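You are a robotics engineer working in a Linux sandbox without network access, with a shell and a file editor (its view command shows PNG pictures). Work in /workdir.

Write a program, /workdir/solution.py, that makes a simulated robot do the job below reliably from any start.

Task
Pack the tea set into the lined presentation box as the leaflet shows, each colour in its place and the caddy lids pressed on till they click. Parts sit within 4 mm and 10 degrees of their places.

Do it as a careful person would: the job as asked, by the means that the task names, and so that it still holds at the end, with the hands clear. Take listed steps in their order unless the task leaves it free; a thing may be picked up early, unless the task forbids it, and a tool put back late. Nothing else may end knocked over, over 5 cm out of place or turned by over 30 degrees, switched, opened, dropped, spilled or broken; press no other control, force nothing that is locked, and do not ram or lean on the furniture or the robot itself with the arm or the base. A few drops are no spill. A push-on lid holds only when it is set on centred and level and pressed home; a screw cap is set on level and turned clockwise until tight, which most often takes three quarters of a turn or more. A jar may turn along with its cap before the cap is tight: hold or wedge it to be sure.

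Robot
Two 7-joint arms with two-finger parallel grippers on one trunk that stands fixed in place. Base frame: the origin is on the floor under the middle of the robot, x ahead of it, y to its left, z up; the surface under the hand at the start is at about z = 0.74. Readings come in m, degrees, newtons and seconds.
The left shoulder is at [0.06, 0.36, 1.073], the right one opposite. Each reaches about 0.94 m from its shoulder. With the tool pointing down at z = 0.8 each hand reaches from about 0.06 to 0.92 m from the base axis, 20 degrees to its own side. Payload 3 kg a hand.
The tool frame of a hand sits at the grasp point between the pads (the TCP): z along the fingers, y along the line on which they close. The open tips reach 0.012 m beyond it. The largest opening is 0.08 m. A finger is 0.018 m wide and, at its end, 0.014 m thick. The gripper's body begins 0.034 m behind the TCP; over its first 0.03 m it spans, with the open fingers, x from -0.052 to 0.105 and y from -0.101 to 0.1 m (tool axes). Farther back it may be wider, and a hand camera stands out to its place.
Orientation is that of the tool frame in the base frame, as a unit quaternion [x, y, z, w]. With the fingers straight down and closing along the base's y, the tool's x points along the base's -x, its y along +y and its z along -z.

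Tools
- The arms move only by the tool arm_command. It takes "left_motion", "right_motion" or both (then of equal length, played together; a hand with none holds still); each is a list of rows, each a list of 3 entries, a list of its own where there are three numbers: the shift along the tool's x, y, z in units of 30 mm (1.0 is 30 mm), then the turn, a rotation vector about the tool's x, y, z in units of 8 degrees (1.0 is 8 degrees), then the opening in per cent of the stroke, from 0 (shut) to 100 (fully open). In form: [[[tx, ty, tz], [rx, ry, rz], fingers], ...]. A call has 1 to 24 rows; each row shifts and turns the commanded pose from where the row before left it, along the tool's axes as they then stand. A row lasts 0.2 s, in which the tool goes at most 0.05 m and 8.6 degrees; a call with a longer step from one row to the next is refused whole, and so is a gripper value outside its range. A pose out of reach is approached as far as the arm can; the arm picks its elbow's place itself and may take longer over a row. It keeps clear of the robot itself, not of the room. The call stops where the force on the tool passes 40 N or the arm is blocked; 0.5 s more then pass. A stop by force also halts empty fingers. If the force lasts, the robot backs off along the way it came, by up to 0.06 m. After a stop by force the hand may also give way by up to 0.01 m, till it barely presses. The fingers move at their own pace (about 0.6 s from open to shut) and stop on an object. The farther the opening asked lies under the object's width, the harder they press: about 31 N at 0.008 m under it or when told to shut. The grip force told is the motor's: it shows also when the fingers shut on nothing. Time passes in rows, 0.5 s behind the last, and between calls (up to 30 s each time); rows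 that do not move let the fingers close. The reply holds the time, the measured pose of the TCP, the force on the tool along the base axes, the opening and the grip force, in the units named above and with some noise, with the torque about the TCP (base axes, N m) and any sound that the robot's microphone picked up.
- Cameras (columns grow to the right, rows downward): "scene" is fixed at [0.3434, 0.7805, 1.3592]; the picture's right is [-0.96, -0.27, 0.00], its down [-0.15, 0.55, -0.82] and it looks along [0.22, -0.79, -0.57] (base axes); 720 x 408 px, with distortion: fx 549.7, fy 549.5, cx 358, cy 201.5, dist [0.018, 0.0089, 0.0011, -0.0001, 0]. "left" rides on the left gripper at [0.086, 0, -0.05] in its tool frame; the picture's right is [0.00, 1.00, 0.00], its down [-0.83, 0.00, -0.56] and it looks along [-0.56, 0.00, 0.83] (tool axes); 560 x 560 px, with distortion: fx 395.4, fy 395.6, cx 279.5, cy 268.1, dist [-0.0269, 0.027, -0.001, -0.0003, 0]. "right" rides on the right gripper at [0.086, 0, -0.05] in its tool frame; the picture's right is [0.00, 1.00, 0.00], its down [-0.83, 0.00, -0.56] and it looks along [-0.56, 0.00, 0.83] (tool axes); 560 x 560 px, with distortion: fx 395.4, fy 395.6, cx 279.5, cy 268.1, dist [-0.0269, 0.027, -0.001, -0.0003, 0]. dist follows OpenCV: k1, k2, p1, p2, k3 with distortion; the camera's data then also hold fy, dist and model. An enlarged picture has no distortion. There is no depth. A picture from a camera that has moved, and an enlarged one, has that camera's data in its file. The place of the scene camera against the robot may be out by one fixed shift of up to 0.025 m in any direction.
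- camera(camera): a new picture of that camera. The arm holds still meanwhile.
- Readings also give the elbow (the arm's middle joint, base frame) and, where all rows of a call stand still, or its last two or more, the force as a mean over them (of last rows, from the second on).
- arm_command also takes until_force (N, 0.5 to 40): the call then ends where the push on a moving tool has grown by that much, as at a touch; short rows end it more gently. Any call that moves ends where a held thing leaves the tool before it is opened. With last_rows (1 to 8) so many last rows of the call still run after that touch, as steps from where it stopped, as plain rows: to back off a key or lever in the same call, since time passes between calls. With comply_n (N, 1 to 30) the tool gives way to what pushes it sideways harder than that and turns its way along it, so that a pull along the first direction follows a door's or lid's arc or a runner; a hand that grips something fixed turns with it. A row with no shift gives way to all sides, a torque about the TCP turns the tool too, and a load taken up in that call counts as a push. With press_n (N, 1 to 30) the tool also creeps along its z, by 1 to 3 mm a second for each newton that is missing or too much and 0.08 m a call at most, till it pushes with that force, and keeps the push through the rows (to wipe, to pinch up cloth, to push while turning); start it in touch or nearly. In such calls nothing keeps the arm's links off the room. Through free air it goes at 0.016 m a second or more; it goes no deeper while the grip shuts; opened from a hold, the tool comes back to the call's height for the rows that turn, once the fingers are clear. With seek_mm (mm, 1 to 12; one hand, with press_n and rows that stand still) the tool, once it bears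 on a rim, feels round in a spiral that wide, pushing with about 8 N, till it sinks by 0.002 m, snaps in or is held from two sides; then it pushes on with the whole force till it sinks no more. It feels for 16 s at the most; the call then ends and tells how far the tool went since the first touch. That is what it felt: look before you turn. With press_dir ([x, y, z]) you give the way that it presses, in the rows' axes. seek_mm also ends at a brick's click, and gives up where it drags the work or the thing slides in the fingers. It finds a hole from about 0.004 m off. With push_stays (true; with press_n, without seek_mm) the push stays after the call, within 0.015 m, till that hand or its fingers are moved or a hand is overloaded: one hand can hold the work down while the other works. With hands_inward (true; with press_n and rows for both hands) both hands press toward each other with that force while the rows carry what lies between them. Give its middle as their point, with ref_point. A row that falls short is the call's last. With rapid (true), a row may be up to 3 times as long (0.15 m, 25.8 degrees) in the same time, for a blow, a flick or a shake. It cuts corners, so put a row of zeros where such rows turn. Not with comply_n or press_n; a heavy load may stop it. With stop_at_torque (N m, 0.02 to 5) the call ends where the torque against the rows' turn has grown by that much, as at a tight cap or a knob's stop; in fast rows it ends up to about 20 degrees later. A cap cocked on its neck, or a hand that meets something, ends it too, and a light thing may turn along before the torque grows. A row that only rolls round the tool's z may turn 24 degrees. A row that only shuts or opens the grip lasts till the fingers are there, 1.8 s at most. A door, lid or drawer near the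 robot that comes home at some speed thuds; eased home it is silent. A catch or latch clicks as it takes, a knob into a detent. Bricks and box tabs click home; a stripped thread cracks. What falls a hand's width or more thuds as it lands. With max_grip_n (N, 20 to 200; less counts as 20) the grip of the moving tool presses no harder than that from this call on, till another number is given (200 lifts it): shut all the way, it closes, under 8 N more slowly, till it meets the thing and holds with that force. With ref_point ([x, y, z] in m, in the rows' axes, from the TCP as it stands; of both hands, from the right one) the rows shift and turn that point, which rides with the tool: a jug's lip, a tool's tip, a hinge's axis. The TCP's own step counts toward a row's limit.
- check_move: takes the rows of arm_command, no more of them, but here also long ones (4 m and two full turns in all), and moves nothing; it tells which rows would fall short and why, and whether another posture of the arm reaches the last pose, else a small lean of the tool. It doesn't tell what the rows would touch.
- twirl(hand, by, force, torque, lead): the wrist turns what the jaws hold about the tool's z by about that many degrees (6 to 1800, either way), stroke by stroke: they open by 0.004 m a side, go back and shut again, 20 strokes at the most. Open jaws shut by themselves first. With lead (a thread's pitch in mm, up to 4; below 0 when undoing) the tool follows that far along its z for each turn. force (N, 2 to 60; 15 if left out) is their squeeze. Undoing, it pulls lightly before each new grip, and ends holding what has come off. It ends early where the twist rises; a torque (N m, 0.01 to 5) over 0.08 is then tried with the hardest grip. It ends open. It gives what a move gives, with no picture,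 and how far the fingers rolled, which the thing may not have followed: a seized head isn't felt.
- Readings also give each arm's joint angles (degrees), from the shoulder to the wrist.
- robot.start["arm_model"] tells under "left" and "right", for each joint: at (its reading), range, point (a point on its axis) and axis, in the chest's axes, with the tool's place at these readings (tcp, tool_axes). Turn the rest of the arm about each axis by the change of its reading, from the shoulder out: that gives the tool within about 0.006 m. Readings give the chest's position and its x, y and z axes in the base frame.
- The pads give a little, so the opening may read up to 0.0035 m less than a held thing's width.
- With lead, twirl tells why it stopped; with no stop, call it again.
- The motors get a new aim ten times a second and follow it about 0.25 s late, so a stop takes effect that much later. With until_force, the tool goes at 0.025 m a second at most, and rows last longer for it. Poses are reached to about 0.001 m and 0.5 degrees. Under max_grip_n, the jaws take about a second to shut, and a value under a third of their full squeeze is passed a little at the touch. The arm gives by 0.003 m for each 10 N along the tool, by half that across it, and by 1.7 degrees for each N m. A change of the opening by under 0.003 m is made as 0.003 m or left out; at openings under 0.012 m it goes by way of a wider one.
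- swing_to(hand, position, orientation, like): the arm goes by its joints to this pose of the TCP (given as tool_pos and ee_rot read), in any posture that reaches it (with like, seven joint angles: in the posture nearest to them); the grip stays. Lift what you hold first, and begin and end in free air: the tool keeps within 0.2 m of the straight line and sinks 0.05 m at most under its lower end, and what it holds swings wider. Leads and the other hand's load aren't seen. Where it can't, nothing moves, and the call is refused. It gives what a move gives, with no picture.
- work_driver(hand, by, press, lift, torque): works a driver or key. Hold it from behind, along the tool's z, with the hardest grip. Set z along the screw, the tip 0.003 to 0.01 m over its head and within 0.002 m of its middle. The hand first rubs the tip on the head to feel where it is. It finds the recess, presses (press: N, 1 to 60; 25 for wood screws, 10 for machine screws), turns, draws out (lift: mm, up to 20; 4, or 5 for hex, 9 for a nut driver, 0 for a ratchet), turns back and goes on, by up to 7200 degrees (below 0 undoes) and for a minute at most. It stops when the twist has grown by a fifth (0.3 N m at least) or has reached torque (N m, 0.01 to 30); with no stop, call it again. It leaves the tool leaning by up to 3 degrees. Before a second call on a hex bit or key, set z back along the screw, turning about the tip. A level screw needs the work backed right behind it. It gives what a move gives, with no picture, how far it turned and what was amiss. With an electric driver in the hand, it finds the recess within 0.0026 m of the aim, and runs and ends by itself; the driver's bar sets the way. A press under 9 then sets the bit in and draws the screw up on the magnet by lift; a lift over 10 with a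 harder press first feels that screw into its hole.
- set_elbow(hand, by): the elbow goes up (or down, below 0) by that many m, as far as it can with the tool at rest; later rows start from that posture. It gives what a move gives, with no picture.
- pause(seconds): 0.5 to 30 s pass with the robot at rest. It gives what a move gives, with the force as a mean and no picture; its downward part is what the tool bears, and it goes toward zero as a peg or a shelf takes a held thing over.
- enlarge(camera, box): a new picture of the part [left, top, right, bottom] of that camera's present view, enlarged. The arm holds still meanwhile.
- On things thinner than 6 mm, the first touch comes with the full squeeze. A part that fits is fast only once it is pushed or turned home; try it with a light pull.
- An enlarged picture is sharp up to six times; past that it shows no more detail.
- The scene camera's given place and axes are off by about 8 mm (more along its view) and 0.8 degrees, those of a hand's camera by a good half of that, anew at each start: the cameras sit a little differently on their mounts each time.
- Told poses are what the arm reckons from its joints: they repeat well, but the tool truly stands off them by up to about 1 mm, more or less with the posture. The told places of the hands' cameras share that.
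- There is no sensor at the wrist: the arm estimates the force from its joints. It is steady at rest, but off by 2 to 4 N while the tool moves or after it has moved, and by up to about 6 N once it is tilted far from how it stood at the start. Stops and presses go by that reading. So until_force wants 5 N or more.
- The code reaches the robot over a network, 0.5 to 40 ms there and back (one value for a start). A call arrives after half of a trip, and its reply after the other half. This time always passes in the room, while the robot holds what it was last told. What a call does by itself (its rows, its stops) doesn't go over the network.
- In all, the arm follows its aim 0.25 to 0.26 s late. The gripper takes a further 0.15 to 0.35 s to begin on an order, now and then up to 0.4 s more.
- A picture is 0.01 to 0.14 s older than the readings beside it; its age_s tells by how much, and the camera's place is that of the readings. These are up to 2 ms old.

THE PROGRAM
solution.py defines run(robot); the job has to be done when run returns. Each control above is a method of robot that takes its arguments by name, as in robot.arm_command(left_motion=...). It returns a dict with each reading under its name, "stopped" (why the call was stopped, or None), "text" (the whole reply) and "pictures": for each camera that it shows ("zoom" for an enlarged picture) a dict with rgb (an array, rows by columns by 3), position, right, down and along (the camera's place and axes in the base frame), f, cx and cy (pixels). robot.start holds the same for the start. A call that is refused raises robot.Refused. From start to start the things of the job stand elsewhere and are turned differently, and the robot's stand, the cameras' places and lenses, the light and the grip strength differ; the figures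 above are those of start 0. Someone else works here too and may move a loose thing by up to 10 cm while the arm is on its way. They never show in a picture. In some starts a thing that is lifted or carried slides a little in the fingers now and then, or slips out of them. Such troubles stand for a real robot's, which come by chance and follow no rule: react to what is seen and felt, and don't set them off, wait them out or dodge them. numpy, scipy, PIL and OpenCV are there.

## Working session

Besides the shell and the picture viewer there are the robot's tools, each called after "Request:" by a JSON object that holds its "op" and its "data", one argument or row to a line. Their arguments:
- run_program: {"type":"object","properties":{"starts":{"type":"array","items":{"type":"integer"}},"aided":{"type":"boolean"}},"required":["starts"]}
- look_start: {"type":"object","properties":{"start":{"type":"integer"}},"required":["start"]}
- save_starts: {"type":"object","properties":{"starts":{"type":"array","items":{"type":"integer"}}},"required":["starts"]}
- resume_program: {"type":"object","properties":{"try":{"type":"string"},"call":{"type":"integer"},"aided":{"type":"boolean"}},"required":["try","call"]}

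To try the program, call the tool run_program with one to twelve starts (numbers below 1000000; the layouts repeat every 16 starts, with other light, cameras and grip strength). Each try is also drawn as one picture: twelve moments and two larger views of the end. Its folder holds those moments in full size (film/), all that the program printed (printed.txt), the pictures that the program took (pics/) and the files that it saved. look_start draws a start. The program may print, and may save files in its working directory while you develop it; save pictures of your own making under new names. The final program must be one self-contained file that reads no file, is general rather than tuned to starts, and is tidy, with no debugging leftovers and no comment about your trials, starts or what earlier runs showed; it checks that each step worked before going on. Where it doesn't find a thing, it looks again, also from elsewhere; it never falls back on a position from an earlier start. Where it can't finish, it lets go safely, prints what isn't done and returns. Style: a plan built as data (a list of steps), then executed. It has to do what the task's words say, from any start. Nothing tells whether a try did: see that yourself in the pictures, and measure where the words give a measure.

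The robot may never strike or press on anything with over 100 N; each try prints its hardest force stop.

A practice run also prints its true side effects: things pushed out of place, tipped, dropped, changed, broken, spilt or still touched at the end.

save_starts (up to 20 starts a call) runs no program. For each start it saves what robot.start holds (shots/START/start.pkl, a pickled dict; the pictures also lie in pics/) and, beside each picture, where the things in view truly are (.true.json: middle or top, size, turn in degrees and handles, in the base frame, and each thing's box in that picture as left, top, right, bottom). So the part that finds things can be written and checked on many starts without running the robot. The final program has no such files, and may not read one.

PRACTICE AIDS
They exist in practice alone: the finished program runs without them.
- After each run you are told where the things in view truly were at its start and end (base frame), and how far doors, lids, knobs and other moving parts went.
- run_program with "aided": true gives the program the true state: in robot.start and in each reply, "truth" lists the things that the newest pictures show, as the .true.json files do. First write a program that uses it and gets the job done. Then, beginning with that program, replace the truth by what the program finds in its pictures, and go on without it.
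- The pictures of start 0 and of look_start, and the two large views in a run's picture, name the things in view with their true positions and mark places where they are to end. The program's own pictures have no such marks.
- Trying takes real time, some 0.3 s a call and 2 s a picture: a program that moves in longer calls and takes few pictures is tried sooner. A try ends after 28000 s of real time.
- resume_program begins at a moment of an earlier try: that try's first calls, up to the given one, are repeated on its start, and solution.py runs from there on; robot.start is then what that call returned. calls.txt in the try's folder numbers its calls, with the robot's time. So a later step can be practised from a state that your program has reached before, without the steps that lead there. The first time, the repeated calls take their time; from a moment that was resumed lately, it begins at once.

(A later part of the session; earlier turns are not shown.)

```bash
cd /workdir; cat src/30_scene.py
```

```text
# ---------------------------------------------------------------------------
# The scene: where everything is
# ---------------------------------------------------------------------------

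TABLE_HEIGHT = 0.74
WORK_AREA = (0.28, -0.56), (1.02, 0.50)
SIDE_TABLE = (0.2, -0.11, -0.28)
RACK_FLOOR = 5 * MM
RISE = [0, 0, 2 * MM, 0, 0, 0]
TILTED = 7


class Trouble(Exception):
    """Something did not go as expected; the job looks again and goes on from what it finds."""


class Thing:
    def __init__(self, name, sort, colour=None):
        self.name, self.kind, self.shape, self.colour = name, sort, sort.shape, colour
        self.pose = None        # where it was last seen
        self.lost = True        # it is not there any more, or has not been seen yet
        self.held = False
        self.base = None        # the thing in or on which it sits, once it is packed
        self.clicked = False

    @property
    def place(self):
        return self.pose[:3, 3]

    @property
    def middle(self):
        return apply(self.pose, self.shape.height / 2 * UP)

    @property
    def fallen(self):
        return lean_of(self.pose) > TILTED

    def skin(self):
        return apply(self.pose, self.shape.skin)


def colour_error(found, expected):
    """About 1 where a colour is too far off to be the expected one."""
    error = np.linalg.norm((found - expected) / [0.6, 0.2 + 0.25 * abs(expected[1]), 0.17])
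    return error if np.isfinite(error) else 9.0


def best_turn(sort, pose, views, lead=0.0):
    """The pose turned about its own axis so that the part's marks show best, if that is better by the lead."""
    if not sort.marks or not views:
        return pose
    turns = np.arange(0, 360, 3 if isinstance(sort.shape, Round) else 180)
    poses, answer = pose @ level(0, 0, 0, turns), np.zeros(len(turns))
    shares = np.array([1 / np.linalg.norm(view.origin - pose[:3, 3]) for view in views])
    for (points, weights), (view, share) in itertools.product(sort.marks, zip(views, shares / shares.sum())):
        pixels = view.project(points @ poses[:, :3, :3].transpose(0, 2, 1) + pose[:3, 3])
        values, shown = (view.sample(pixels) / view.eye.wood @ weights).mean(1), view.shows(pixels).all(1)
        if shown.any():
            answer += share * shown * (values - np.median(values[shown]))
    if len(turns) > 2:
        answer = gaussian_filter1d(answer, 1.5, mode="wrap") - gaussian_filter1d(answer, 10, mode="wrap")
    return poses[answer.argmax()] if answer.max() > answer[0] + lead else pose


class Scene:
    def __init__(self):
        self.table = TABLE_HEIGHT
        self.parts = {name: Thing(name, *look) for name, look in PARTS.items()}
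        self.box, self.leaflet, self.rack = Thing("box", BOX), Thing("leaflet", LEAFLET), Thing("rack", RACK)
        self.clutter = np.zeros((0, 3))     # the rough outline of whatever else stands about
        self.taken = np.zeros((0, 2))       # places that are not bare table

    def __getitem__(self, name):
        return self.box if name == "box" else self.parts[name]

    def known(self, but=None):
        things = [self.box, self.leaflet, self.rack, *self.parts.values()]
        return [thing for thing in things if not (thing.lost or thing.held or thing is but)]

    def obstacles(self, but=None):
        return np.vstack([thing.skin() for thing in self.known(but)])

    def over_box(self, points, margin=0.0):
        return (np.abs(apply(inverse(self.box.pose), points)[..., :2]) < BOX.shape.half + margin).all(-1)

    def seat(self, step, poses=None):
        """Where a step's part belongs, with its base where it is or at one of the given poses."""
        x, y, z, turn = step.seat
        base = self[step.base].pose if poses is None else poses[self[step.base]]
        return level(*apply(base, np.array([x, y, z]) * MM), yaw_of(self.box.pose) + turn)

    def move(self, thing, pose):
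        """Note a thing's new pose; what sits in it goes along."""
        for rider in self.parts.values():
            if rider.base is thing:
                self.move(rider, pose @ inverse(thing.pose) @ rider.pose)
        thing.pose, thing.lost = pose, False

    # -- measuring a thing whose place is roughly known

    def vessel(self, thing, pose):
        """The part on which a thing at this pose sits, if there is one."""
        return next((other for other in self.known(but=thing) if other.colour and overlap(other, pose[:3, 3])
                     and other.place[2] < pose[2, 3] - other.shape.height / 2), None)

    def floor(self, thing, pose):
        """The height below which the outline of a thing at this pose is hidden by what it sits in."""
        if vessel := self.vessel(thing, pose):
            return vessel.place[2] + vessel.shape.height - 2 * MM
        if thing is not self.box and self.over_box(pose[:3, 3]):
            return self.table + Case.LINING + MM
        racked = thing.kind is COASTER and lean_of(pose) < TILTED and pose[2, 3] > self.table + RACK_FLOOR / 2
        return self.table + RACK.shape.height if racked else 0.0

    def clear_view(self, view, thing, pose):
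        """The view without what stands in front of a thing at this pose."""
        view, vessel = view.copy(), self.vessel(thing, pose)
        distance = np.linalg.norm((pose[:3, 3] - view.origin)[:2])
        for other in self.known(but=thing):
            if other is self.box:
                hides = not self.over_box(pose[:3, 3]) and self.over_box(np.linspace(pose[:3, 3], view.origin)).any()
            elif other in (self.leaflet, self.rack, vessel):
                hides = False
            else:
                hides = (thing is self.box or overlap(other, pose[:3, 3])
                         or np.linalg.norm((other.place - view.origin)[:2]) < distance)
            if hides:
                skin = other.skin()
                view.blank(skin[skin[:, 2] >= self.floor(other, other.pose) - 2 * MM])
        return view

    def measure(self, thing, views, freedom, pose=None):
        """Fit a thing near a pose, or turned round there if its marks say so. Another part's colour scores nothing."""
        pose = thing.pose if pose is None else pose
        views = [self.clear_view(view, thing, pose) for view in views if view.covers(pose, thing.shape.span)]
        match = fit(thing.shape, pose, views, freedom, floor=self.floor(thing, pose))
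        lead, margin = (0.1, -0.04) if thing.kind is PITCHER or thing.kind is POT_LID else (0, 0.02)
        turned = best_turn(thing.kind, match.pose, views, lead)
        if abs(wrap(yaw_of(turned) - yaw_of(match.pose))) > 5:
            other = fit(thing.shape, turned, views, freedom, floor=self.floor(thing, pose))
            match = other if other.score > match.score + margin else match
        return match._replace(score=0.0) if match.seen and self.mistaken(thing, match.pose, views) else match

    def mistaken(self, thing, pose, views):
        """Whether the views show another part's colour at this pose."""
        if not thing.colour:
            return False
        found = tint(views, apply(pose, thing.kind.paint))
        errors = [colour_error(found, other.colour) for other in self.parts.values() if other.kind is thing.kind]
        return colour_error(found, thing.colour) > 1.3 and min(errors) < 0.6

    def remeasure(self, thing, views):
        """Measure a loose part again. Tells whether it was there."""
        if thing.fallen:
            match = fit(thing.shape, thing.pose, views, on_table(3 * MM, 5), thing.middle, self.floor(thing, thing.pose))
        else:
            match = self.measure(thing, views, standing(thing.kind, 4 * MM))
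        thing.lost = match.score < 0.5 or match.seen < 0.25
        if not thing.lost:
            self.move(thing, match.pose)
        return not thing.lost

    def measure_box(self, views):
        """Measure the box again, ever farther from where it was. Tells whether it may still be there."""
        pose = raised(self.box.pose, self.table - self.box.place[2])
        for shift in np.array([2, 6, 14]) * MM:
            match = self.measure(self.box, views, on_table(shift, 250 * shift) + [RISE], pose)
            if match.score > 0.8:
                break
        if match.score > 0.8 and match.seen > 0.08:
            self.move(self.box, match.pose)
        return match.score > 0.8 or match.seen < 0.08

    def measure_held(self, thing, view, hold):
        """A held part's pose in the tool's frame, or None. It may have slid down between the pads, and swung."""
        pose, pivot, across = view.tool @ hold, view.tool[:3, 3], view.tool[:3, 1]
        ahead = unit(np.cross(across, UP))
        slips = np.array([np.r_[MM * ahead, 0, 0, 0], np.r_[MM * np.cross(across, ahead), 0, 0, 0],
                          np.r_[0, 0, 0, np.radians(across)]])
        spin = [np.r_[0, 0, 0, pose[:3, 2]] * (0.06 if isinstance(thing.shape, Round) else 0.02)]
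        freedom = [*2.2 * slips, np.r_[1.2 * MM * across, 0, 0, 0]] + (spin if thing.kind.turns else [])

        def best_of(starts):
            matches = [fit(thing.shape, twisted(pose, np.dot(start, slips), pivot), [view], freedom, pivot)
                       for start in itertools.product(*starts)]
            return max(matches, key=lambda match: match.score)

        best = best_of([[0], [0], [0]])
        for doubt, margin, starts in ((0.93, 0.06, [[0], range(3, 19, 3), [0]]),
                                      (0.72, 0.12, [(-4, 0, 4), range(0, 17, 4), range(-20, 21, 5)])):
            if best.score < doubt and (slid := best_of(starts)).score > best.score + margin:
                best = slid
        return inverse(view.tool) @ best.pose if best.score > 0.55 else None

    def sits_right(self, step, views):
        """Whether the views show a packed part at its seat; None if they leave that open."""
        part, seat = self[step.part], self.seat(step)
        start, freedom = level(*seat[:3, 3], yaw_of(part.pose)), standing(part.kind, 3 * MM)
        if part.kind is COASTER:    # the slot holds its foot, but lets it lean
            freedom = on_table(MM, 1) + [np.r_[0, 0, 0, np.radians(6) * start[:3, 1]]]
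        match = self.measure(part, views, freedom, start)
        for height in np.array([3, 7, 11]) * MM if match.score < 0.9 else ():
            higher = self.measure(part, views, freedom + [RISE], raised(start, height))
            if higher.score > match.score + 0.1 and higher.pose[2, 3] > seat[2, 3]:
                match = higher
        if match.seen < 0.2:
            return None
        if match.score < 0.45:
            return False
        self.move(part, match.pose)
        off = inverse(seat) @ match.pose
        middle = apply(off, part.shape.height / 2 * UP)
        turn = min((abs(wrap(yaw_of(off) - turn)) for turn in part.kind.turns or ()), default=0)
        play = (3.2 if step.base == "box" else 5) * MM      # a vessel has some play of its own
        if np.linalg.norm(middle[:2]) > play or off[2, 3] > 3 * MM or turn > (16 if part.kind is POT_LID else 8):
            return False
        return match.score > 0.62 or None

    def review(self, views):
        """Measure the box again, and those loose parts that the views should show."""
        if not self.measure_box(views):
            self.move(self.box, self.find_box(views).pose)
        for thing in self.known():
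            if thing.colour and not thing.base and self.measure(thing, views, standing(thing.kind, MM)).seen > 0.7:
                self.remeasure(thing, views)

    def settle(self, part, match, views):
        """Note where a lost part has turned up. If it seems to stand on a known level, or to lie on one, it does."""
        pose = right_way_up(match.pose[None], part.kind.spins, UP)[0]
        middle, lowest = apply(pose, part.shape.height / 2 * UP), apply(pose, part.shape.hull)[:, 2].min()
        if part.pose is None:       # it has been taken for clutter so far
            self.clutter = self.clutter[np.linalg.norm((self.clutter - middle)[:, :2], axis=1) > part.shape.span + 0.02]
        levels = (Case.FLOOR, Case.LINING) if self.over_box(middle) else (0, RACK_FLOOR)[:1 + (part.kind is COASTER)]
        ground = min(self.table + np.array(levels), key=lambda height: abs(height - lowest))
        if abs(lowest - ground) < 4 * MM:
            pose = raised(pose, max(0, ground - lowest))
            upright = self.measure(part, views, standing(part.kind, 2 * MM), level(*middle[:2], ground, yaw_of(pose)))
            if lean_of(pose) < 2 * TILTED and upright.score > match.score - 0.1:
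                pose = upright.pose
        self.move(part, pose)

    # -- searching

    def find_box(self, views):
        chart = Chart(*WORK_AREA, 4 * MM)
        field = edge_field(views, chart, self.table + Case.LINING)
        poses = propose(BOX.shape, field, chart, self.table, 3, np.arange(0, 360, 4))
        matches = [fit(BOX.shape, pose, views, on_table(8 * MM, 2)) for pose in poses]
        best = max(matches, key=lambda match: match.score * min(match.seen, 1), default=None)
        if not best or best.score < 0.2:
            raise Trouble("the box was not found")
        return best

    def find_leaflet(self, views):
        chart = Chart(*WORK_AREA, 4 * MM)
        poses = propose(LEAFLET.shape, edge_field(views, chart, self.table + 5 * MM), chart, self.table, 12,
                        np.arange(-40, 41, 2))
        freedom = [[8 * MM, 0, 0, 0, 0, 0], [0, 60 * MM, 0, 0, 0, 0], [0, 0, 0, 0, 0, 0.025]]
        matches = [fit(LEAFLET.shape, pose, views, freedom) for pose in poses]
        best = max(matches, key=lambda match: match.score * min(match.seen, 1), default=None)
        if best and best.score > 0.55:
            self.move(self.leaflet, fit(LEAFLET.shape, best.pose, views, on_table(12 * MM, 0.5)).pose)

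    def sightings(self, sort, views, chart, fields, foot):
        """Matches of one kind of part standing at this height, each with its colour."""
        top = round(foot + sort.shape.plan[0][0, 2], 3)
        if top not in fields:
            fields[top] = edge_field(views, chart, top)
        yaws = np.arange(0, 180, 4) if isinstance(sort.shape, Angular) else [0]
        for pose in propose(sort.shape, fields[top], chart, foot, 28 if sort is CUP else 14, yaws):
            in_box = self.over_box(pose[:3, 3])
            if in_box != (foot > self.table + RACK_FLOOR + MM):
                continue
            pose = best_turn(sort, pose, views)
            match = fit(sort.shape, pose, views, standing(sort, 2.5 * MM), floor=in_box * (self.table + Case.LINING))
            if match.score > (0.68 if in_box else 0.5) and match.seen > 0.45:
                yield match, tint(views, apply(match.pose, sort.paint))

    def search(self, things, views, area, in_box=False):
        """Share the best sightings out among lost parts: one spot each, the nearer to where it was, the better."""
        chart, fields, offers = Chart(*area, 1.5 * MM), {}, []
        for sort in {id(thing.kind): thing.kind for thing in things}.values():
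            feet = (Case.FLOOR, Case.LINING) if in_box else (0, RACK_FLOOR) if sort is COASTER else (0,)
            for foot in feet:
                for match, colour in self.sightings(sort, views, chart, fields, self.table + foot):
                    offers += [(thing, match, colour) for thing in things if thing.kind is sort]
        spots, best = [], {}
        for thing, match, colour in offers:
            place = match.pose[:3, 3]
            if colour_error(colour, thing.colour) > 1 or any(
                    overlap(other, place) for other in self.known() if other.colour):
                continue
            away = np.linalg.norm((place - (self.box if thing.pose is None else thing).place)[:2])
            worth = 1 + match.score - 0.3 * colour_error(colour, thing.colour) - 2 * away * (thing.kind is CUP)
            spot = next((k for k, other in enumerate(spots) if np.linalg.norm(other - place[:2]) < 14 * MM), len(spots))
            if spot == len(spots):
                spots.append(place[:2])
            key = things.index(thing), spot
            if worth > best.get(key, (0,))[0]:
                best[key] = worth, match.pose
        table = np.zeros((len(things), len(spots)))
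        for key, (worth, _) in best.items():
            table[key] = worth
        return [(things[key[0]], best[key][1]) for key in zip(*linear_sum_assignment(-table)) if key in best]

    def find_rack(self):
        """The rack lies under the coasters."""
        poses = [thing.pose for thing in self.known() if thing.kind is COASTER]
        if poses:
            self.move(self.rack, level(*np.mean(poses, 0)[:2, 3], self.table, yaw_of(poses[0])))

    def take_stock(self, views):
        """Calibrate each camera on the box, then find the leaflet, the parts and whatever else stands about."""
        groups = [[view for view in views if view.eye is eye] for eye in dict.fromkeys(view.eye for view in views)]
        poses = []
        for group in groups:
            match = calibrate(group, BOX.shape, self.find_box(group).pose, 0.01)
            if match.score < 0.7:
                raise Trouble("the box was not found")
            poses.append(match.pose)
        if abs(np.mean(poses, 0)[2, 3] - self.table) > 3 * MM:
            self.table = np.mean(poses, 0)[2, 3]
        for group, pose in zip(groups, poses):
            self.move(self.box, calibrate(group, BOX.shape, raised(pose, self.table - pose[2, 3]), 0).pose)
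            self.learn_wood(group)
        self.find_leaflet(views)
        for part, pose in self.search(list(self.parts.values()), views, WORK_AREA):
            self.move(part, pose)
        self.find_rack()
        self.carve(views)

    def learn_wood(self, views):
        """The table's colour in one camera's pictures."""
        grid = np.stack(np.meshgrid(np.arange(0.33, 0.85, 0.02), np.arange(-0.36, 0.38, 0.02), self.table), -1)
        grid = grid.reshape(-1, 3)[~self.over_box(grid.reshape(-1, 3), 0.03)]
        views[0].eye.wood = np.median(np.vstack([colours(view, grid) for view in views]), 0)

    def carve(self, views):
        """Outline whatever else stands about: the space through which no view sees a bare table top."""
        chart = Chart(np.array(WORK_AREA[0]) - 0.06, np.array(WORK_AREA[1]) + 0.04, 6 * MM)
        cells = chart.places(*np.indices(chart.shape))
        explained = cKDTree(self.obstacles()[:, :2]).query(cells, distance_upper_bound=0.02)[0] < 13 * MM
        heights, cross = self.table + np.arange(0, 0.2, 0.012), cv2.getStructuringElement(cv2.MORPH_CROSS, (3, 3))
        bare = np.array([np.any([bare_tops(view, chart, height) for view in views], 0) for height in heights])
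        solid = np.any([cv2.morphologyEx(np.uint8(~explained & ~wood), cv2.MORPH_OPEN, cross) for wood in bare[:2, 0]], 0)
        self.taken = cells[solid]
        solid &= ~verge(solid)
        footprint, layers = cv2.dilate(np.uint8(solid), cross) > 0, []
        for height, (wood, grey) in zip(heights, bare):
            borne = cv2.dilate(np.uint8(solid), cross, iterations=2) > 0
            solid = borne & footprint & ~wood & ~(grey & (cells[..., 1] > 0))
            wide = cv2.dilate(np.uint8(solid), cross)
            shell = cells[wide > cv2.erode(wide, cross)]
            layers.append(np.c_[shell, np.full(len(shell), height + 6 * MM)])
        self.clutter = np.vstack(layers)


def bare_tops(view, chart, height):
    """Where on a level plane a view sees through to the wooden table, and where to the grey one on its left."""
    flat, seen = view.flatten(chart, height)
    hue = np.log((flat + 8) / (view.eye.wood + 8)) @ OPPONENT
    glare = (flat[..., 0] > 235) & (flat[..., 2] < flat[..., 0] - 25) & (flat[..., 1] > 190)
    return (seen & (glare | (np.abs(hue) < [0.9, 0.07, 0.11]).all(2)),
            seen & (np.abs(hue - SIDE_TABLE) < [0.25, 0.05, 0.07]).all(2))


def verge(solid):
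    """The strip of a chart just beyond the table's near and left edges, where nothing stands."""
    rows, columns = np.indices(solid.shape)
    near, left = np.argmax(solid.mean(1) < 0.6), solid.shape[1] - np.argmax(solid.mean(0)[::-1] < 0.6)
    return (rows < near + 2) | ((columns >= left - 2) & (columns < left + 6))


def standing(sort, shift):
    """The freedom of a part that stands upright."""
    return on_table(shift, 15 if sort is TEAPOT else 5 if sort.turns else 0)


def overlap(thing, place):
    """Whether a sighting at this place is just the known thing."""
    return np.linalg.norm((thing.place - place)[:2]) < (12 if thing.kind is COASTER else 20) * MM
```

```bash
cd /workdir; cat src/35_strays.py; cat dev/mkx2.py; cat dev/sum.sh dev/lg.sh; cat dev/debug.py
```

```text
# ---------------------------------------------------------------------------
# Finding a part that has been moved or has fallen, however it lies
# ---------------------------------------------------------------------------

LINING_TINT = (-0.1, 0.04, 0.4)


def likeness(view, colour):
    """How much more each pixel looks like this colour than like the table or the lining, from 0 to 1."""
    hue = np.log((view.image + 8) / (view.eye.wood + 8)) @ OPPONENT
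    own, wood, lining = (np.exp(-(((hue - other) / [0.8, 0.1 + 0.3 * abs(other[1]), 0.14]) ** 2).sum(2))
                         for other in (colour, (0, 0, 0), LINING_TINT))
    return np.float32(view.open * own / (own + 3 * (wood + lining) + 0.15))


class Lookout:
    """A blurred piece of a view, which tells for many places at once how well a shape would fit there."""
    PIXEL, REACH, HALF = 2 * MM, 28, 80

    def __init__(self, view, places, colour):
        self.view, self.centre = view, view.project(places.mean(0))
        self.zoom = np.linalg.norm(view.origin - places.mean(0)) / view.lens[0, 0] / self.PIXEL
        field = edge_directions(view.image) * view.open
        warp = np.c_[self.zoom * np.eye(2), self.HALF - self.zoom * self.centre]
        layers = [cv2.warpAffine(cv2.GaussianBlur(np.float32(layer), (0, 0), 0.75 / self.zoom), warp,
                                 (2 * self.HALF + 1,) * 2) for layer in (field.real, field.imag, likeness(view, colour))]
        self.windows = np.lib.stride_tricks.sliding_window_view(np.array(layers), (2 * self.REACH + 1,) * 2, (1, 2))
        self.shifts = self.pixels(places, self.REACH)

    def pixels(self, points, limit):
        """Rows and columns of points, counted from `limit` short of the centre."""
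        return ((self.view.project(points) - self.centre) * self.zoom + limit).round().clip(0, 2 * limit).astype(int).T[::-1]

    def answer(self, shape, pose, body):
        """The evidence of edges and colour for the shape, once it is shifted from the centre to each place."""
        points, tangents = (column[::2] for column in shape.outline(apply(inverse(pose), self.view.origin)))
        points, tangents = apply(pose, points), tangents @ pose[:3, :3].T
        direction = ((unit(self.view.project(points + 1e-4 * tangents) - self.view.project(points))) @ [1j, 1]) ** 2
        rows, columns = self.pixels(points, self.HALF - self.REACH)
        edges = np.tensordot(np.float32([direction.real, direction.imag]), self.windows[:2, rows, columns], 2)
        rows, columns = self.pixels(apply(pose, body), self.HALF - self.REACH)
        return (0.2 * self.windows[2, rows, columns].mean(0) - edges / (len(points) + 40))[tuple(self.shifts)]


def tumbles(part, views, spot, ground):
    """Rough poses for a part near a spot: the likeliest few that are upright, on the side and upside down."""
    steps = np.arange(-30, 31, 2.4) * MM
    places = np.stack(np.meshgrid(steps + spot[0], steps + spot[1], np.arange(2, 76, 2.4) * MM + ground), -1).reshape(-1, 3)
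    lookouts, centre = [Lookout(view, places, part.colour) for view in views], part.shape.height / 2 * UP
    chance = np.random.default_rng(0)
    body, middle = centre + 0.75 * (chance.choice(part.shape.skin, 24) - centre), places.mean(0)

    def placed(turn):
        answer = sum(lookout.answer(part.shape, frame(turn, middle - turn @ centre), body) for lookout in lookouts)
        answer[places[:, 2] + ((part.shape.hull - centre) @ turn[2]).min() < ground - 4 * MM] = 0
        return answer.max(), frame(turn, places[answer.argmax()] - turn @ centre)

    def likeliest(found, count):
        kept = {}
        for _, pose in sorted(found, key=lambda pair: -pair[0]):
            like = kept.setdefault(lean_of(pose) // 60, [])
            if len(like) < count and not any(same_pose(part, pose, other) for other in like):
                like.append(pose)
        return sum(kept.values(), [])

    turns = Rotation.random(1200 if part.kind.turns else 250, random_state=0).as_matrix()
    found = likeliest(map(placed, turns), 6)
    found = [placed(turn @ pose[:3, :3]) for pose in found for turn in turn_matrix(chance.normal(size=(24, 3)) * 8)]
    return likeliest(found, 4)


def same_pose(part, pose, other):
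    centre, cosines = part.shape.height / 2 * UP, (pose[:3, :3] * other[:3, :3]).sum(0)
    return (np.linalg.norm(apply(pose, centre) - apply(other, centre)) < 6 * MM and cosines[2] > 0.96
            and (cosines[0] > 0.9 or not part.kind.turns))


def patches(scene, part, views, area):
    """Spots that show the part's colour where no known thing does, the clearest and nearest first."""
    chart, heights = Chart(*area, 4 * MM), scene.table + np.arange(10, 65, 12) * MM
    totals, counts = np.zeros((2, len(heights), *chart.shape))
    for view in map(View.copy, views):
        for other in scene.known(but=part):
            if other is scene.leaflet or other.colour == part.colour:
                view.blank(other.skin())
        view.image = likeness(view, part.colour)
        for total, count, height in zip(totals, counts, heights):
            flat, seen = (cv2.GaussianBlur(np.float32(layer), (0, 0), 3) for layer in view.flatten(chart, height))
            total += seen * np.sqrt(flat / (seen + 0.1))
            count += seen
    places, worth = chart.places(*np.indices(chart.shape)), (totals / (counts + 0.5)).max(0)
    worth[worth < 0.2] = -np.inf
    if part.pose is not None:
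        worth -= np.linalg.norm(places - part.middle[:2], axis=2) + 0.3 * (cKDTree(scene.taken).query(places)[0] < 12 * MM)
    while np.isfinite(worth.max()):
        spot = places.reshape(-1, 2)[worth.argmax()]
        yield np.r_[spot, scene.table + 0.025]
        worth[np.linalg.norm(places - spot, axis=2) < 0.033] = -np.inf


def pin_down(scene, part, views, spot, hints=()):
    """The pose near a spot at which the part explains most of the edges that no known thing does."""
    views = sorted((view for view in views if view.covers(frame(np.eye(3), spot), 0) and view.shows(view.project(spot))),
                   key=lambda view: np.linalg.norm(view.origin - spot))[:4]
    if len(views) < 2:
        return Match(None)
    views, centre = [view.copy() for view in views], part.shape.height / 2 * UP
    for view, other in itertools.product(views, scene.known(but=part)):
        if other is not scene.rack and view.covers(other.pose, other.shape.span):
            view.strike(other.shape, other.pose, scene.floor(other, other.pose))
    matches = [Match(None)]
    for pose in [*hints, *tumbles(part, views, spot, scene.table + scene.over_box(spot, -0.03) * Case.FLOOR)]:
        for shift, turn in ((2.5 * MM, 7), (1.5 * MM, 4)):
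            middle, axes = apply(pose, centre), pose[:3, :3].T[:3 if part.kind.turns else 2]
            freedom = [*shift * np.eye(3, 6), *np.c_[0 * axes, np.radians(turn) * axes]]
            match = fit(part.shape, pose, views, freedom, middle, scene.over_box(middle) * (scene.table + Case.LINING))
            pose = match.pose
        sunk = apply(pose, part.shape.hull)[:, 2].min() < scene.table + scene.over_box(middle, -0.01) * Case.FLOOR - 4 * MM
        clutter = part.pose is not None and cKDTree(scene.taken).query(middle[:2])[0] < 6 * MM
        if not (sunk or clutter or match.seen < 0.9 or scene.mistaken(part, pose, views)):
            matches.append(match)
    return max(matches, key=merit)


def merit(match):
    return (match.score - 0.55) * match.count


def guesses(scene, part, views, area):
    """Poses at which the views seem to show a lost part: standing, or else lying anyhow."""
    spots = patches(scene, part, views, area)
    for in_box in (False, True):
        yield from (pose for _, pose in scene.search([part], views, area, in_box))
    for count in (3, 6, 8, 8):
        matches = sorted((pin_down(scene, part, views, spot) for spot in itertools.islice(spots, count)), key=merit)
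        yield from (match.pose for match in matches[:-3:-1] if match.score > 0.62)
"""rake experiment, resumed at 019_start67 call 326: mkx2.py 'list of (outward mm, press N)'"""
from fv import *
R=Run('019_start67'); f=[f for f in R.fits if f['name']=='SCOOP' and f['views'][0][1]==327][0]; v=f['views'][0]
src=''.join(open(p).read() for p in sorted(glob.glob('/workdir/src/*.py')))
src+='''
def _run(robot):
    robot.start.setdefault("chest position", [0, 0, 1.073]); robot.start["arm_model"] = {"right": {"point": [[0.06, -0.36, 0]]}}
    hand = Hand(robot, "right"); hand.eye.mount, hand.eye.wood, hand.eye.slack = np.array(%r), np.array(%r), 1.5 * MM
    scene = Scene(); scene.box.pose = level(0.67, -0.047, 0.74); part = scene["scoop"]; scene.move(part, np.array(%r)); hand.opening = 0
    scene.remeasure(part, [hand.look()])
    for out, press in %s:
        options = part.pose @ pinches(0, (12,), [(15, 0)], (90, 270), (-28,), pitches=(-35,), short=1 - out)[0].tools
        tool = min(options, key=lambda t: np.abs(t - hand.tool).sum())
        L('#### TRIAL', out, press)
        hand.follow([hand.arm.stance(raised(tool, 0.03))])
        hand.lower(raised(tool, 10 * MM), 5 * MM)
        hand.lower(raised(tool, -3 * MM), MM, 5)
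        start = hand.tool
        L('   in part frame', _r(apply(inverse(part.pose), start[:3, 3]) * 1e3))
        goal = frame(np.eye(3), raking(start)[:3, 3] * 0.35) @ start
        if press:
            hand.play(pose_of(np.vstack([3 * [hand.arm.stance(start)], between(hand.arm.stance(start), hand.arm.stance(goal), 3 * MM, 2)])), press_n=press, press_dir=(-hand.tool[2, :3]).tolist())
        else:
            hand.slide([goal], 3 * MM, 12)
        scene.move(part, frame(np.eye(3), (hand.tool - start)[:3, 3] * [1, 1, 0]) @ part.pose)
        hand.lift(0.1 + 0.74 - hand.tool[2, 3])
        if not scene.remeasure(part, [hand.look()]):
            L('#### LOST'); break
'''%(v[5].tolist(),v[6].tolist(),f['out'].tolist(),sys.argv[1])
dbg=open('debug.py').read().replace('_run = run\n','')
open('/workdir/solution.py','w').write(src+dbg)
#!/bin/bash
# summary of debug runs
for r in "$@"; do echo "== $r"; grep "DROP\|FOUND\|TIDY\|righting\|TROUBLE\|TEXT\|RELAY\|EARLY\|END\|REFUSED\|Traceback\|Error\|STOCK.*lost \['" /workdir/runs/$r/log.txt | grep -v "heard: snap$\|final\|out of reach, approached as far as the arm can: row 1$" | cut -c1-${W:-170} | head -${N:-25}; done
#!/bin/bash
# lg.sh run from to [grep -v pattern]
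awk -v a=$2 -v b=$3 '$1>=a && $1<=b' /workdir/runs/$1/log.txt | grep -v "seat price\|${4:-zzzz}" | sed 's/ q $//; s/  */ /g; s/, /,/g; s/r\[-*0.0,-*0.0,-*0.0\]//' | cut -c1-${W:-170}


# ======== dev only ========
import pickle, time, traceback, functools
_log = open('log.txt', 'w', buffering=1); _state = {'t': 0, 'n': 0, 'pic': 0}; _snaps = []
def L(*a): print('%4d %6.1f' % (_state['n'], _state['t']), *a, file=_log)
def _r(v, k=1): return np.round(np.asarray(v, float), k).tolist()
def _d(a, b):
    d = inverse(a) @ b
    return 'd%s r%s' % (_r(d[:3, 3] * 1e3), _r(np.degrees(Rotation.from_matrix(d[:3, :3]).as_rotvec())))
class Recorder:
    def __init__(s, robot):
        s._r = robot; s.start = robot.start; s.Refused = robot.Refused; s._log = [('start', {}, s._slim(robot.start))]
    def _slim(s, r):
        r = dict(r)
        if r.get('pictures'): r['pictures'] = {c: {k: v for k, v in p.items() if k != 'rgb'} for c, p in r['pictures'].items()}
        return r
    def __getattr__(s, name):
        def f(**kw):
            _state['n'] += 1
            try: r = getattr(s._r, name)(**kw)
            except s.Refused as e:
                s._log.append((name, kw, {'refused': str(e)})); L('REFUSED', e); raise
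            s._log.append((name, kw, s._slim(r))); _state['t'] = r.get('t', _state['t']); _state['last'] = r
            if r.get('pictures'): _state['pic'] += 1
            extra = [l for l in r['text'].split('\n') if not l.startswith(('left_', 'right_', 'chest', 't:', 'taken', 'stops so far')) and 'allow a turn' not in l and 'as much as was asked' not in l]
            if extra: L('   TEXT', ' | '.join(extra)[:400])
            return r
        return f
def _wrap(owner, name, after):
    f = getattr(owner, name) if owner else globals()[name]
    def g(*a, **k):
        t = time.process_time(); r = f(*a, **k); after(r, time.process_time() - t, *a, **k); return r
    setattr(owner, name, g) if owner else globals().__setitem__(name, g)
def _pick(tag):
    def after(p, dt, s, *a):
        if p: L(tag, p.step.part, p.hand.name, 'direct' if p.direct else 'RELAY', 'price %.1f' % p.price, _r(p.tool[:3, 3], 3), _r(p.hand.arm.stance(p.tool)[3:], 0), 'open %.1f' % (p.opening * 1e3), 'rough' * p.grasps.rough, '%.1fs' % dt)
    return after
_wrap(Planner, 'choose', _pick('== CHOOSE')); _wrap(Planner, 'early', _pick('== EARLY')); _wrap(Job, 'approach', _pick('  final'))
_wrap(Planner, 'seat', lambda p, dt, *a: L('  seat', p and 'price %.1f open %.1f drop %.1f' % (p.price, p.opening * 1e3, p.drop * 1e3)))
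def _played(r, dt, h, poses, **k):
    R = _state['last']
    L('    %s %s n%d' % (h.name[0], 'feel' if k else 'move', len(poses)), 'STOP' * r, 'z %.1f' % ((h.tool[2, 3] - .74) * 1e3), 'err', _r((h.tool[:3, 3] - poses[-1][:3, 3]) * 1e3), '%.1fdeg' % np.degrees(Rotation.from_matrix((inverse(h.tool) @ poses[-1])[:3, :3]).magnitude()),
      'w %.1f' % (h.width * 1e3), 'F', R[h.name + '_ft_force'], 'q', _r(R[h.name + '_joint angles'], 0) if len(poses) > 8 and not k else '')
_wrap(Hand, 'play', _played)
def _looked(v, dt, h): v.index = _state['pic']; v.call = _state['n']; v.hand = h.name
_wrap(Hand, 'look', _looked)
_fit = fit
def fit(shape, pose, views, freedom, pivot=None, floor=0.0):
    m = _fit(shape, pose, views, freedom, pivot, floor)
    if _state.get('verbose'):
        name = next((k for k, v in globals().items() if isinstance(v, Kind) and v.shape is shape), '?')
        if _state.get('quiet') is None or (_state.__setitem__('quiet', _state['quiet'] + 1) or _state['quiet'] == 1): L('      fit', name, 'pic', [v.call for v in views][:3], 'score %.2f seen %.2f' % (m.score, m.seen), _d(pose, m.pose) if pivot is None else 'held ' + _d(frame(views[0].tool[:3, :3], pivot), m.pose @ inverse(pose) @ frame(views[0].tool[:3, :3], pivot)))
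        _snaps.append(dict(name=name, pose=pose, out=m.pose, score=m.score, seen=m.seen, freedom=np.array(freedom, float), pivot=pivot, floor=floor, views=[(v.index, v.call, v.hand, v.tool, v.width, v.eye.mount, v.eye.wood, np.packbits(v.open) if len(views) == 1 else None) for v in views]))
    return m
def _verbose(owner, name):
    f = getattr(owner, name)
    def g(*a, **k):
        was = _state.get('verbose'); _state['verbose'] = True
        try: return f(*a, **k)
        finally: _state['verbose'] = was
    setattr(owner, name, g)
for _n in ('remeasure', 'measure_box', 'measure_held', 'sits_right'): _verbose(Scene, _n)
_verbose(Job, 'sight_base')
_mh = Scene.measure_held
def _mh1(s, thing, view, hold):
    _state['quiet'] = 0; r = _mh(s, thing, view, hold); n = _state.pop('quiet')
    if n > 1: L('      fit held of', n, None if r is None else _d(hold, r))
    return r
Scene.measure_held = _mh1
def _stock(r, dt, s, *a):
    L('STOCK %.0fs' % dt, 'table', s.table, 'lost', [t.name for t in [s.leaflet, *s.parts.values()] if t.lost], 'box', _r(s.box.place, 4))
_wrap(Scene, 'take_stock', _stock); _wrap(Scene, 'review', _stock)
_wrap(Planner, 'tidy', _pick('== TIDY'))
_wrap(Planner, 'righting', lambda p, dt, *a: _state.get('righting') and L('  righting', type(p).__name__, p and 'price %.1f' % p.price, '%.1fs' % dt))
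_wrap(None, 'pin_down', lambda m, dt, sc, part, views, spot, *a: L('      pin', part.name, _r(spot, 3), 'score %.2f' % m.score, '' if m.pose is None else '%s lean %.0f n %d' % (_r(m.pose[:3, 3], 3), lean_of(m.pose), m.count), '%.1fs' % dt))
_wrap(Scene, 'settle', lambda r, dt, s, part, *a: L('== FOUND', part.name, _r(part.middle, 4), 'lean %.0f' % lean_of(part.pose)))
def _enter(owner, name):
    f = getattr(owner, name)
    def g(*a, **k):
        L('  >>', name); was = _state.get('righting'); _state['righting'] = name == 'right'
        try: return f(*a, **k)
        finally: _state['righting'] = was
    setattr(owner, name, g)
for _n in ('right', 'hand_over', 'find', 'set_aside', 'inspect'): _enter(Job, _n)
_wrap(Hand, 'unwind', lambda r, dt, h: L('  TEXT unwind', h.name, h.joints))
_init = Trouble.__init__
def _tinit(s, *a): _init(s, *a); L('!! TROUBLE', *a)
Trouble.__init__ = _tinit
_run = run
def run(robot):
    r = Recorder(robot); t = time.time()
    try: _run(r)
    except Exception: L(traceback.format_exc()); raise
    finally:
        L('END real %.0f cpu %.0f' % (time.time() - t, time.process_time())); pickle.dump(r._log, open('rec.pkl', 'wb')); pickle.dump(_snaps, open('fits.pkl', 'wb'))
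```

```bash
cd /workdir; dev/lg.sh 030_start3 414 470 | head -90; ls runs | tr '\n' ' '
```

```text
 414 844.4 r move n5 z 105.4 err [0.1,-0.7,0.1] 0.1deg w 6.2 F [-0.7,0.3,-0.6]
 415 846.3 r move n7 z 105.2 err [0.1,-0.0,-0.1] 0.5deg w 6.2 F [-1.6,1.7,0.3]
 416 846.3 fit COASTER pic [416] score 0.92 seen 0.47 held d[-0.4,0.2,0.4] 
 416 846.3 fit held of 7 d[-0.2,0.5,-0.2] 
 416 846.3 fit BOX pic [416] score 0.98 seen 0.19 d[-0.0,0.1,0.3] 
 417 848.2 r feel n6 z 83.5 err [0.6,1.0,0.0] 0.2deg w 6.2 F [0.0,2.2,0.3]
 418 851.2 r feel n12 STOP z 64.0 err [0.2,-0.7,3.0] 0.1deg w 6.2 F [-1.5,0.8,0.7]
 419 852.4 r move n1 z 64.0 err [0.0,0.0,0.0] 0.0deg w 8.5 F [-1.6,0.5,0.5]
 420 854.5 r move n8 z 133.7 err [-0.1,-0.2,-0.3] 0.0deg w 8.5 F [-1.3,1.4,-1.2]
 421 854.5 fit BOX pic [421] score 0.98 seen 0.15 d[0.1,-0.2,0.7] 
 421 854.5 fit COASTER pic [421] score 0.78 seen 1.00 d[0.6,-0.3,0.0] r[-0.0,0.2,-0.0]
 421 854.5 fit COASTER pic [421] score 0.89 seen 1.00 d[0.6,-1.4,-1.5] r[0.0,0.2,-0.0]
 421 854.5 fit COASTER pic [421] score 0.67 seen 1.00 d[0.5,0.4,-0.0] r[0.0,-0.0,0.3]
 421 854.5 fit COASTER pic [421] score 0.57 seen 1.00 d[0.7,-0.1,-0.1] r[0.0,0.0,0.1]
 421 854.5 == CHOOSE scoop right RELAY price 29.5 [0.94,-0.375,0.77] [168.0,-35.0,0.0] open 0.0 0.3s
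 423 862.8 r move n33 z 100.9 err [0.7,0.7,0.9] 0.3deg w 0.0 F [-0.9,0.3,-0.3] q [-12.0,73.0,22.0,50.0,-47.0,29.0,-145.0]
 424 862.8 fit SCOOP pic [424] score 0.91 seen 0.83 d[0.3,0.2,0.0] r[0.0,0.0,0.1]
 425 864.6 r move n6 z 59.9 err [0.0,0.8,-0.1] 0.2deg w 0.0 F [-1.7,0.1,1.0]
 426 866.1 r feel n5 z 40.4 err [0.0,-0.1,0.4] 0.4deg w 0.0 F [-0.1,1.0,0.1]
 427 869.5 r feel n15 STOP z 32.2 err [1.5,-0.1,5.2] 0.1deg w 0.0 F [-1.9,1.7,0.9]
 428 874.4 r feel n22 z 30.0 err [-1.6,-0.0,-2.2] 0.2deg w 0.0 F [-0.5,1.1,1.9]
 429 876.5 r move n8 z 99.9 err [0.5,-0.5,-0.1] 0.0deg w 0.0 F [0.3,0.8,0.5]
 430 876.5 fit SCOOP pic [430] score 0.29 seen 0.82 d[-1.6,1.3,0.0] r[0.0,0.0,0.4]
 430 876.5 fit SCOOP pic [430] score 0.32 seen 0.81 d[-1.5,0.0,0.0] 
 430 876.5 >> find
 431 878.5 r move n7 z 253.2 err [-0.3,0.3,0.3] 0.4deg w 80.0 F [-0.8,0.2,-1.2]
 434 884.8 r move n26 z 236.4 err [0.4,-0.4,0.1] 0.3deg w 80.0 F [-0.8,1.6,-0.8] q [-2.0,41.0,6.0,72.0,-4.0,70.0,4.0]
 436 887.0 r move n8 z 241.7 err [-0.5,0.5,-0.4] 0.1deg w 80.0 F [-0.4,1.1,0.7]
 437 887.0 fit BOX pic [432,435,437] score 0.98 seen 0.06 d[0.0,0.0,0.2] r[0.0,0.0,0.1]
 437 887.0 STOCK 0s table 0.74 lost ['scoop'] box [0.6697,-0.0484,0.7407]
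 438 892.4 r move n20 z 144.0 err [0.1,0.3,0.7] 0.2deg w 80.0 F [-1.3,0.9,0.5] q [-13.0,52.0,20.0,79.0,-47.0,29.0,-132.0]
 441 900.1 r move n33 z 135.3 err [-0.0,-0.4,-0.1] 0.2deg w 80.0 F [-1.3,0.5,0.0] q [-6.0,54.0,9.0,66.0,-5.0,53.0,-24.0]
 443 902.5 r move n9 z 135.6 err [-0.0,0.2,0.2] 0.2deg w 80.0 F [0.2,1.3,-0.5] q [6.0,55.0,-4.0,65.0,-1.0,54.0,30.0]
 444 902.5 pin scoop [0.9,-0.339,0.75] score 0.69 [0.898,-0.338,0.757] lean 162 n 498 13.5s
 444 902.5 pin scoop [0.897,-0.343,0.765] score 0.80 [0.91,-0.34,0.75] lean 92 n 634 9.8s
 444 902.5 pin scoop [0.905,-0.307,0.765] score 0.83 [0.91,-0.34,0.75] lean 92 n 634 10.4s
 444 902.5 pin scoop [0.893,-0.379,0.765] score 0.66 [0.908,-0.349,0.75] lean 93 n 634 10.3s
 446 941.1 r move n38 z 143.6 err [0.0,-0.1,0.5] 0.4deg w 80.0 F [-1.3,0.8,0.0] q [-12.0,52.0,19.0,79.0,-46.0,29.0,-132.0]
 449 948.9 r move n33 z 134.8 err [-0.1,-0.6,-0.4] 0.4deg w 80.0 F [-0.7,0.8,-0.2] q [-6.0,55.0,8.0,66.0,-4.0,53.0,-25.0]
 451 951.3 r move n9 z 135.4 err [0.2,0.6,0.2] 0.2deg w 80.0 F [-1.2,0.7,0.3] q [7.0,55.0,-5.0,65.0,0.0,54.0,30.0]
 452 951.3 pin scoop [0.901,-0.338,0.75] score 0.80 [0.91,-0.34,0.749] lean 87 n 572 13.0s
 452 951.3 == FOUND scoop [0.9002,-0.3381,0.7492] lean 87
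 452 951.3 >> find
 454 973.5 r move n34 z 251.8 err [-0.1,0.4,-0.5] 0.2deg w 80.0 F [-1.2,1.2,0.8] q [-13.0,44.0,22.0,76.0,-38.0,38.0,-140.0]
 457 980.4 r move n29 z 236.6 err [0.1,0.2,0.8] 0.2deg w 80.0 F [-1.5,0.0,-0.6] q [0.0,45.0,3.0,65.0,-2.0,72.0,3.0]
 459 982.2 r move n6 z 215.9 err [0.3,0.2,-0.7] 0.2deg w 80.0 F [-1.3,1.3,-0.2]
 460 982.2 fit BOX pic [455,458,460] score 0.99 seen 0.03 d[-0.0,0.6,-0.0] 
 460 982.2 STOCK 0s table 0.74 lost ['scoop'] box [0.6697,-0.0484,0.7407]
 461 988.1 r move n23 z 143.9 err [-0.8,0.2,0.6] 0.3deg w 80.0 F [-1.0,1.8,-0.4] q [-12.0,52.0,18.0,79.0,-44.0,28.0,-134.0]
 464 995.9 r move n33 z 135.0 err [0.4,-0.0,-0.4] 0.2deg w 80.0 F [-0.7,0.9,0.6] q [-6.0,55.0,8.0,65.0,-4.0,53.0,-24.0]
 466 998.2 r move n9 z 135.1 err [0.1,0.4,-0.3] 0.2deg w 80.0 F [-0.8,0.5,-0.7] q [7.0,55.0,-4.0,65.0,-0.0,54.0,30.0]
 467 998.2 pin scoop [0.902,-0.339,0.75] score 0.68 [0.911,-0.331,0.749] lean 87 n 572 14.7s
 467 998.2 pin scoop [0.9,-0.338,0.765] score 0.79 [0.911,-0.34,0.75] lean 94 n 634 10.0s
 467 998.2 pin scoop [0.908,-0.302,0.765] score 0.68 [0.912,-0.331,0.75] lean 89 n 634 10.9s
 467 998.2 pin scoop [0.892,-0.374,0.765] score 0.70 [0.909,-0.343,0.75] lean 89 n 634 10.8s
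 469 1036.9 r move n38 z 143.5 err [0.3,-0.3,0.8] 0.3deg w 80.0 F [-1.5,1.0,-1.0] q [-11.0,52.0,17.0,79.0,-43.0,28.0,-134.0]
002_start0 003_start0 004_start0 005_start6 006_start0 006_start1 006_start2 006_start3 006_start4 006_start5 006_start6 006_start7 007_start10 007_start11 007_start12 007_start13 007_start14 007_start15 007_start8 007_start9 008_start7 009_start0 010_start0 011_start5 011_start9 012_start5 013_start12 014_start19 014_start28 015_start28 016_start16 016_start17 016_start18 016_start20 016_start21 016_start22 017_start23 017_start24 017_start25 017_start26 017_start27 017_start30 017_start31 017_start35 018_start29 018_start32 018_start33 018_start34 018_start36 018_start37 018_start38 018_start44 018_start45 018_start46 018_start47 018_start51 019_start39 019_start40 019_start41 019_start42 019_start43 019_start48 019_start49 019_start50 019_start52 019_start62 019_start63 019_start67 020_start67 021_start67 022_start67 023_start68 023_start69 023_start70 023_start71 023_start72 023_start73 023_start74 023_start75 023_start76 023_start77 023_start78 023_start83 024_start10 024_start13 024_start5 024_start9 025_start0 026_start0 027_start10 027_start5 027_start6 027_start9 028_start5 029_start0 029_start1 029_start2 029_start7 030_start11 030_start12 030_start13 030_start3 030_start4 030_start8 
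```

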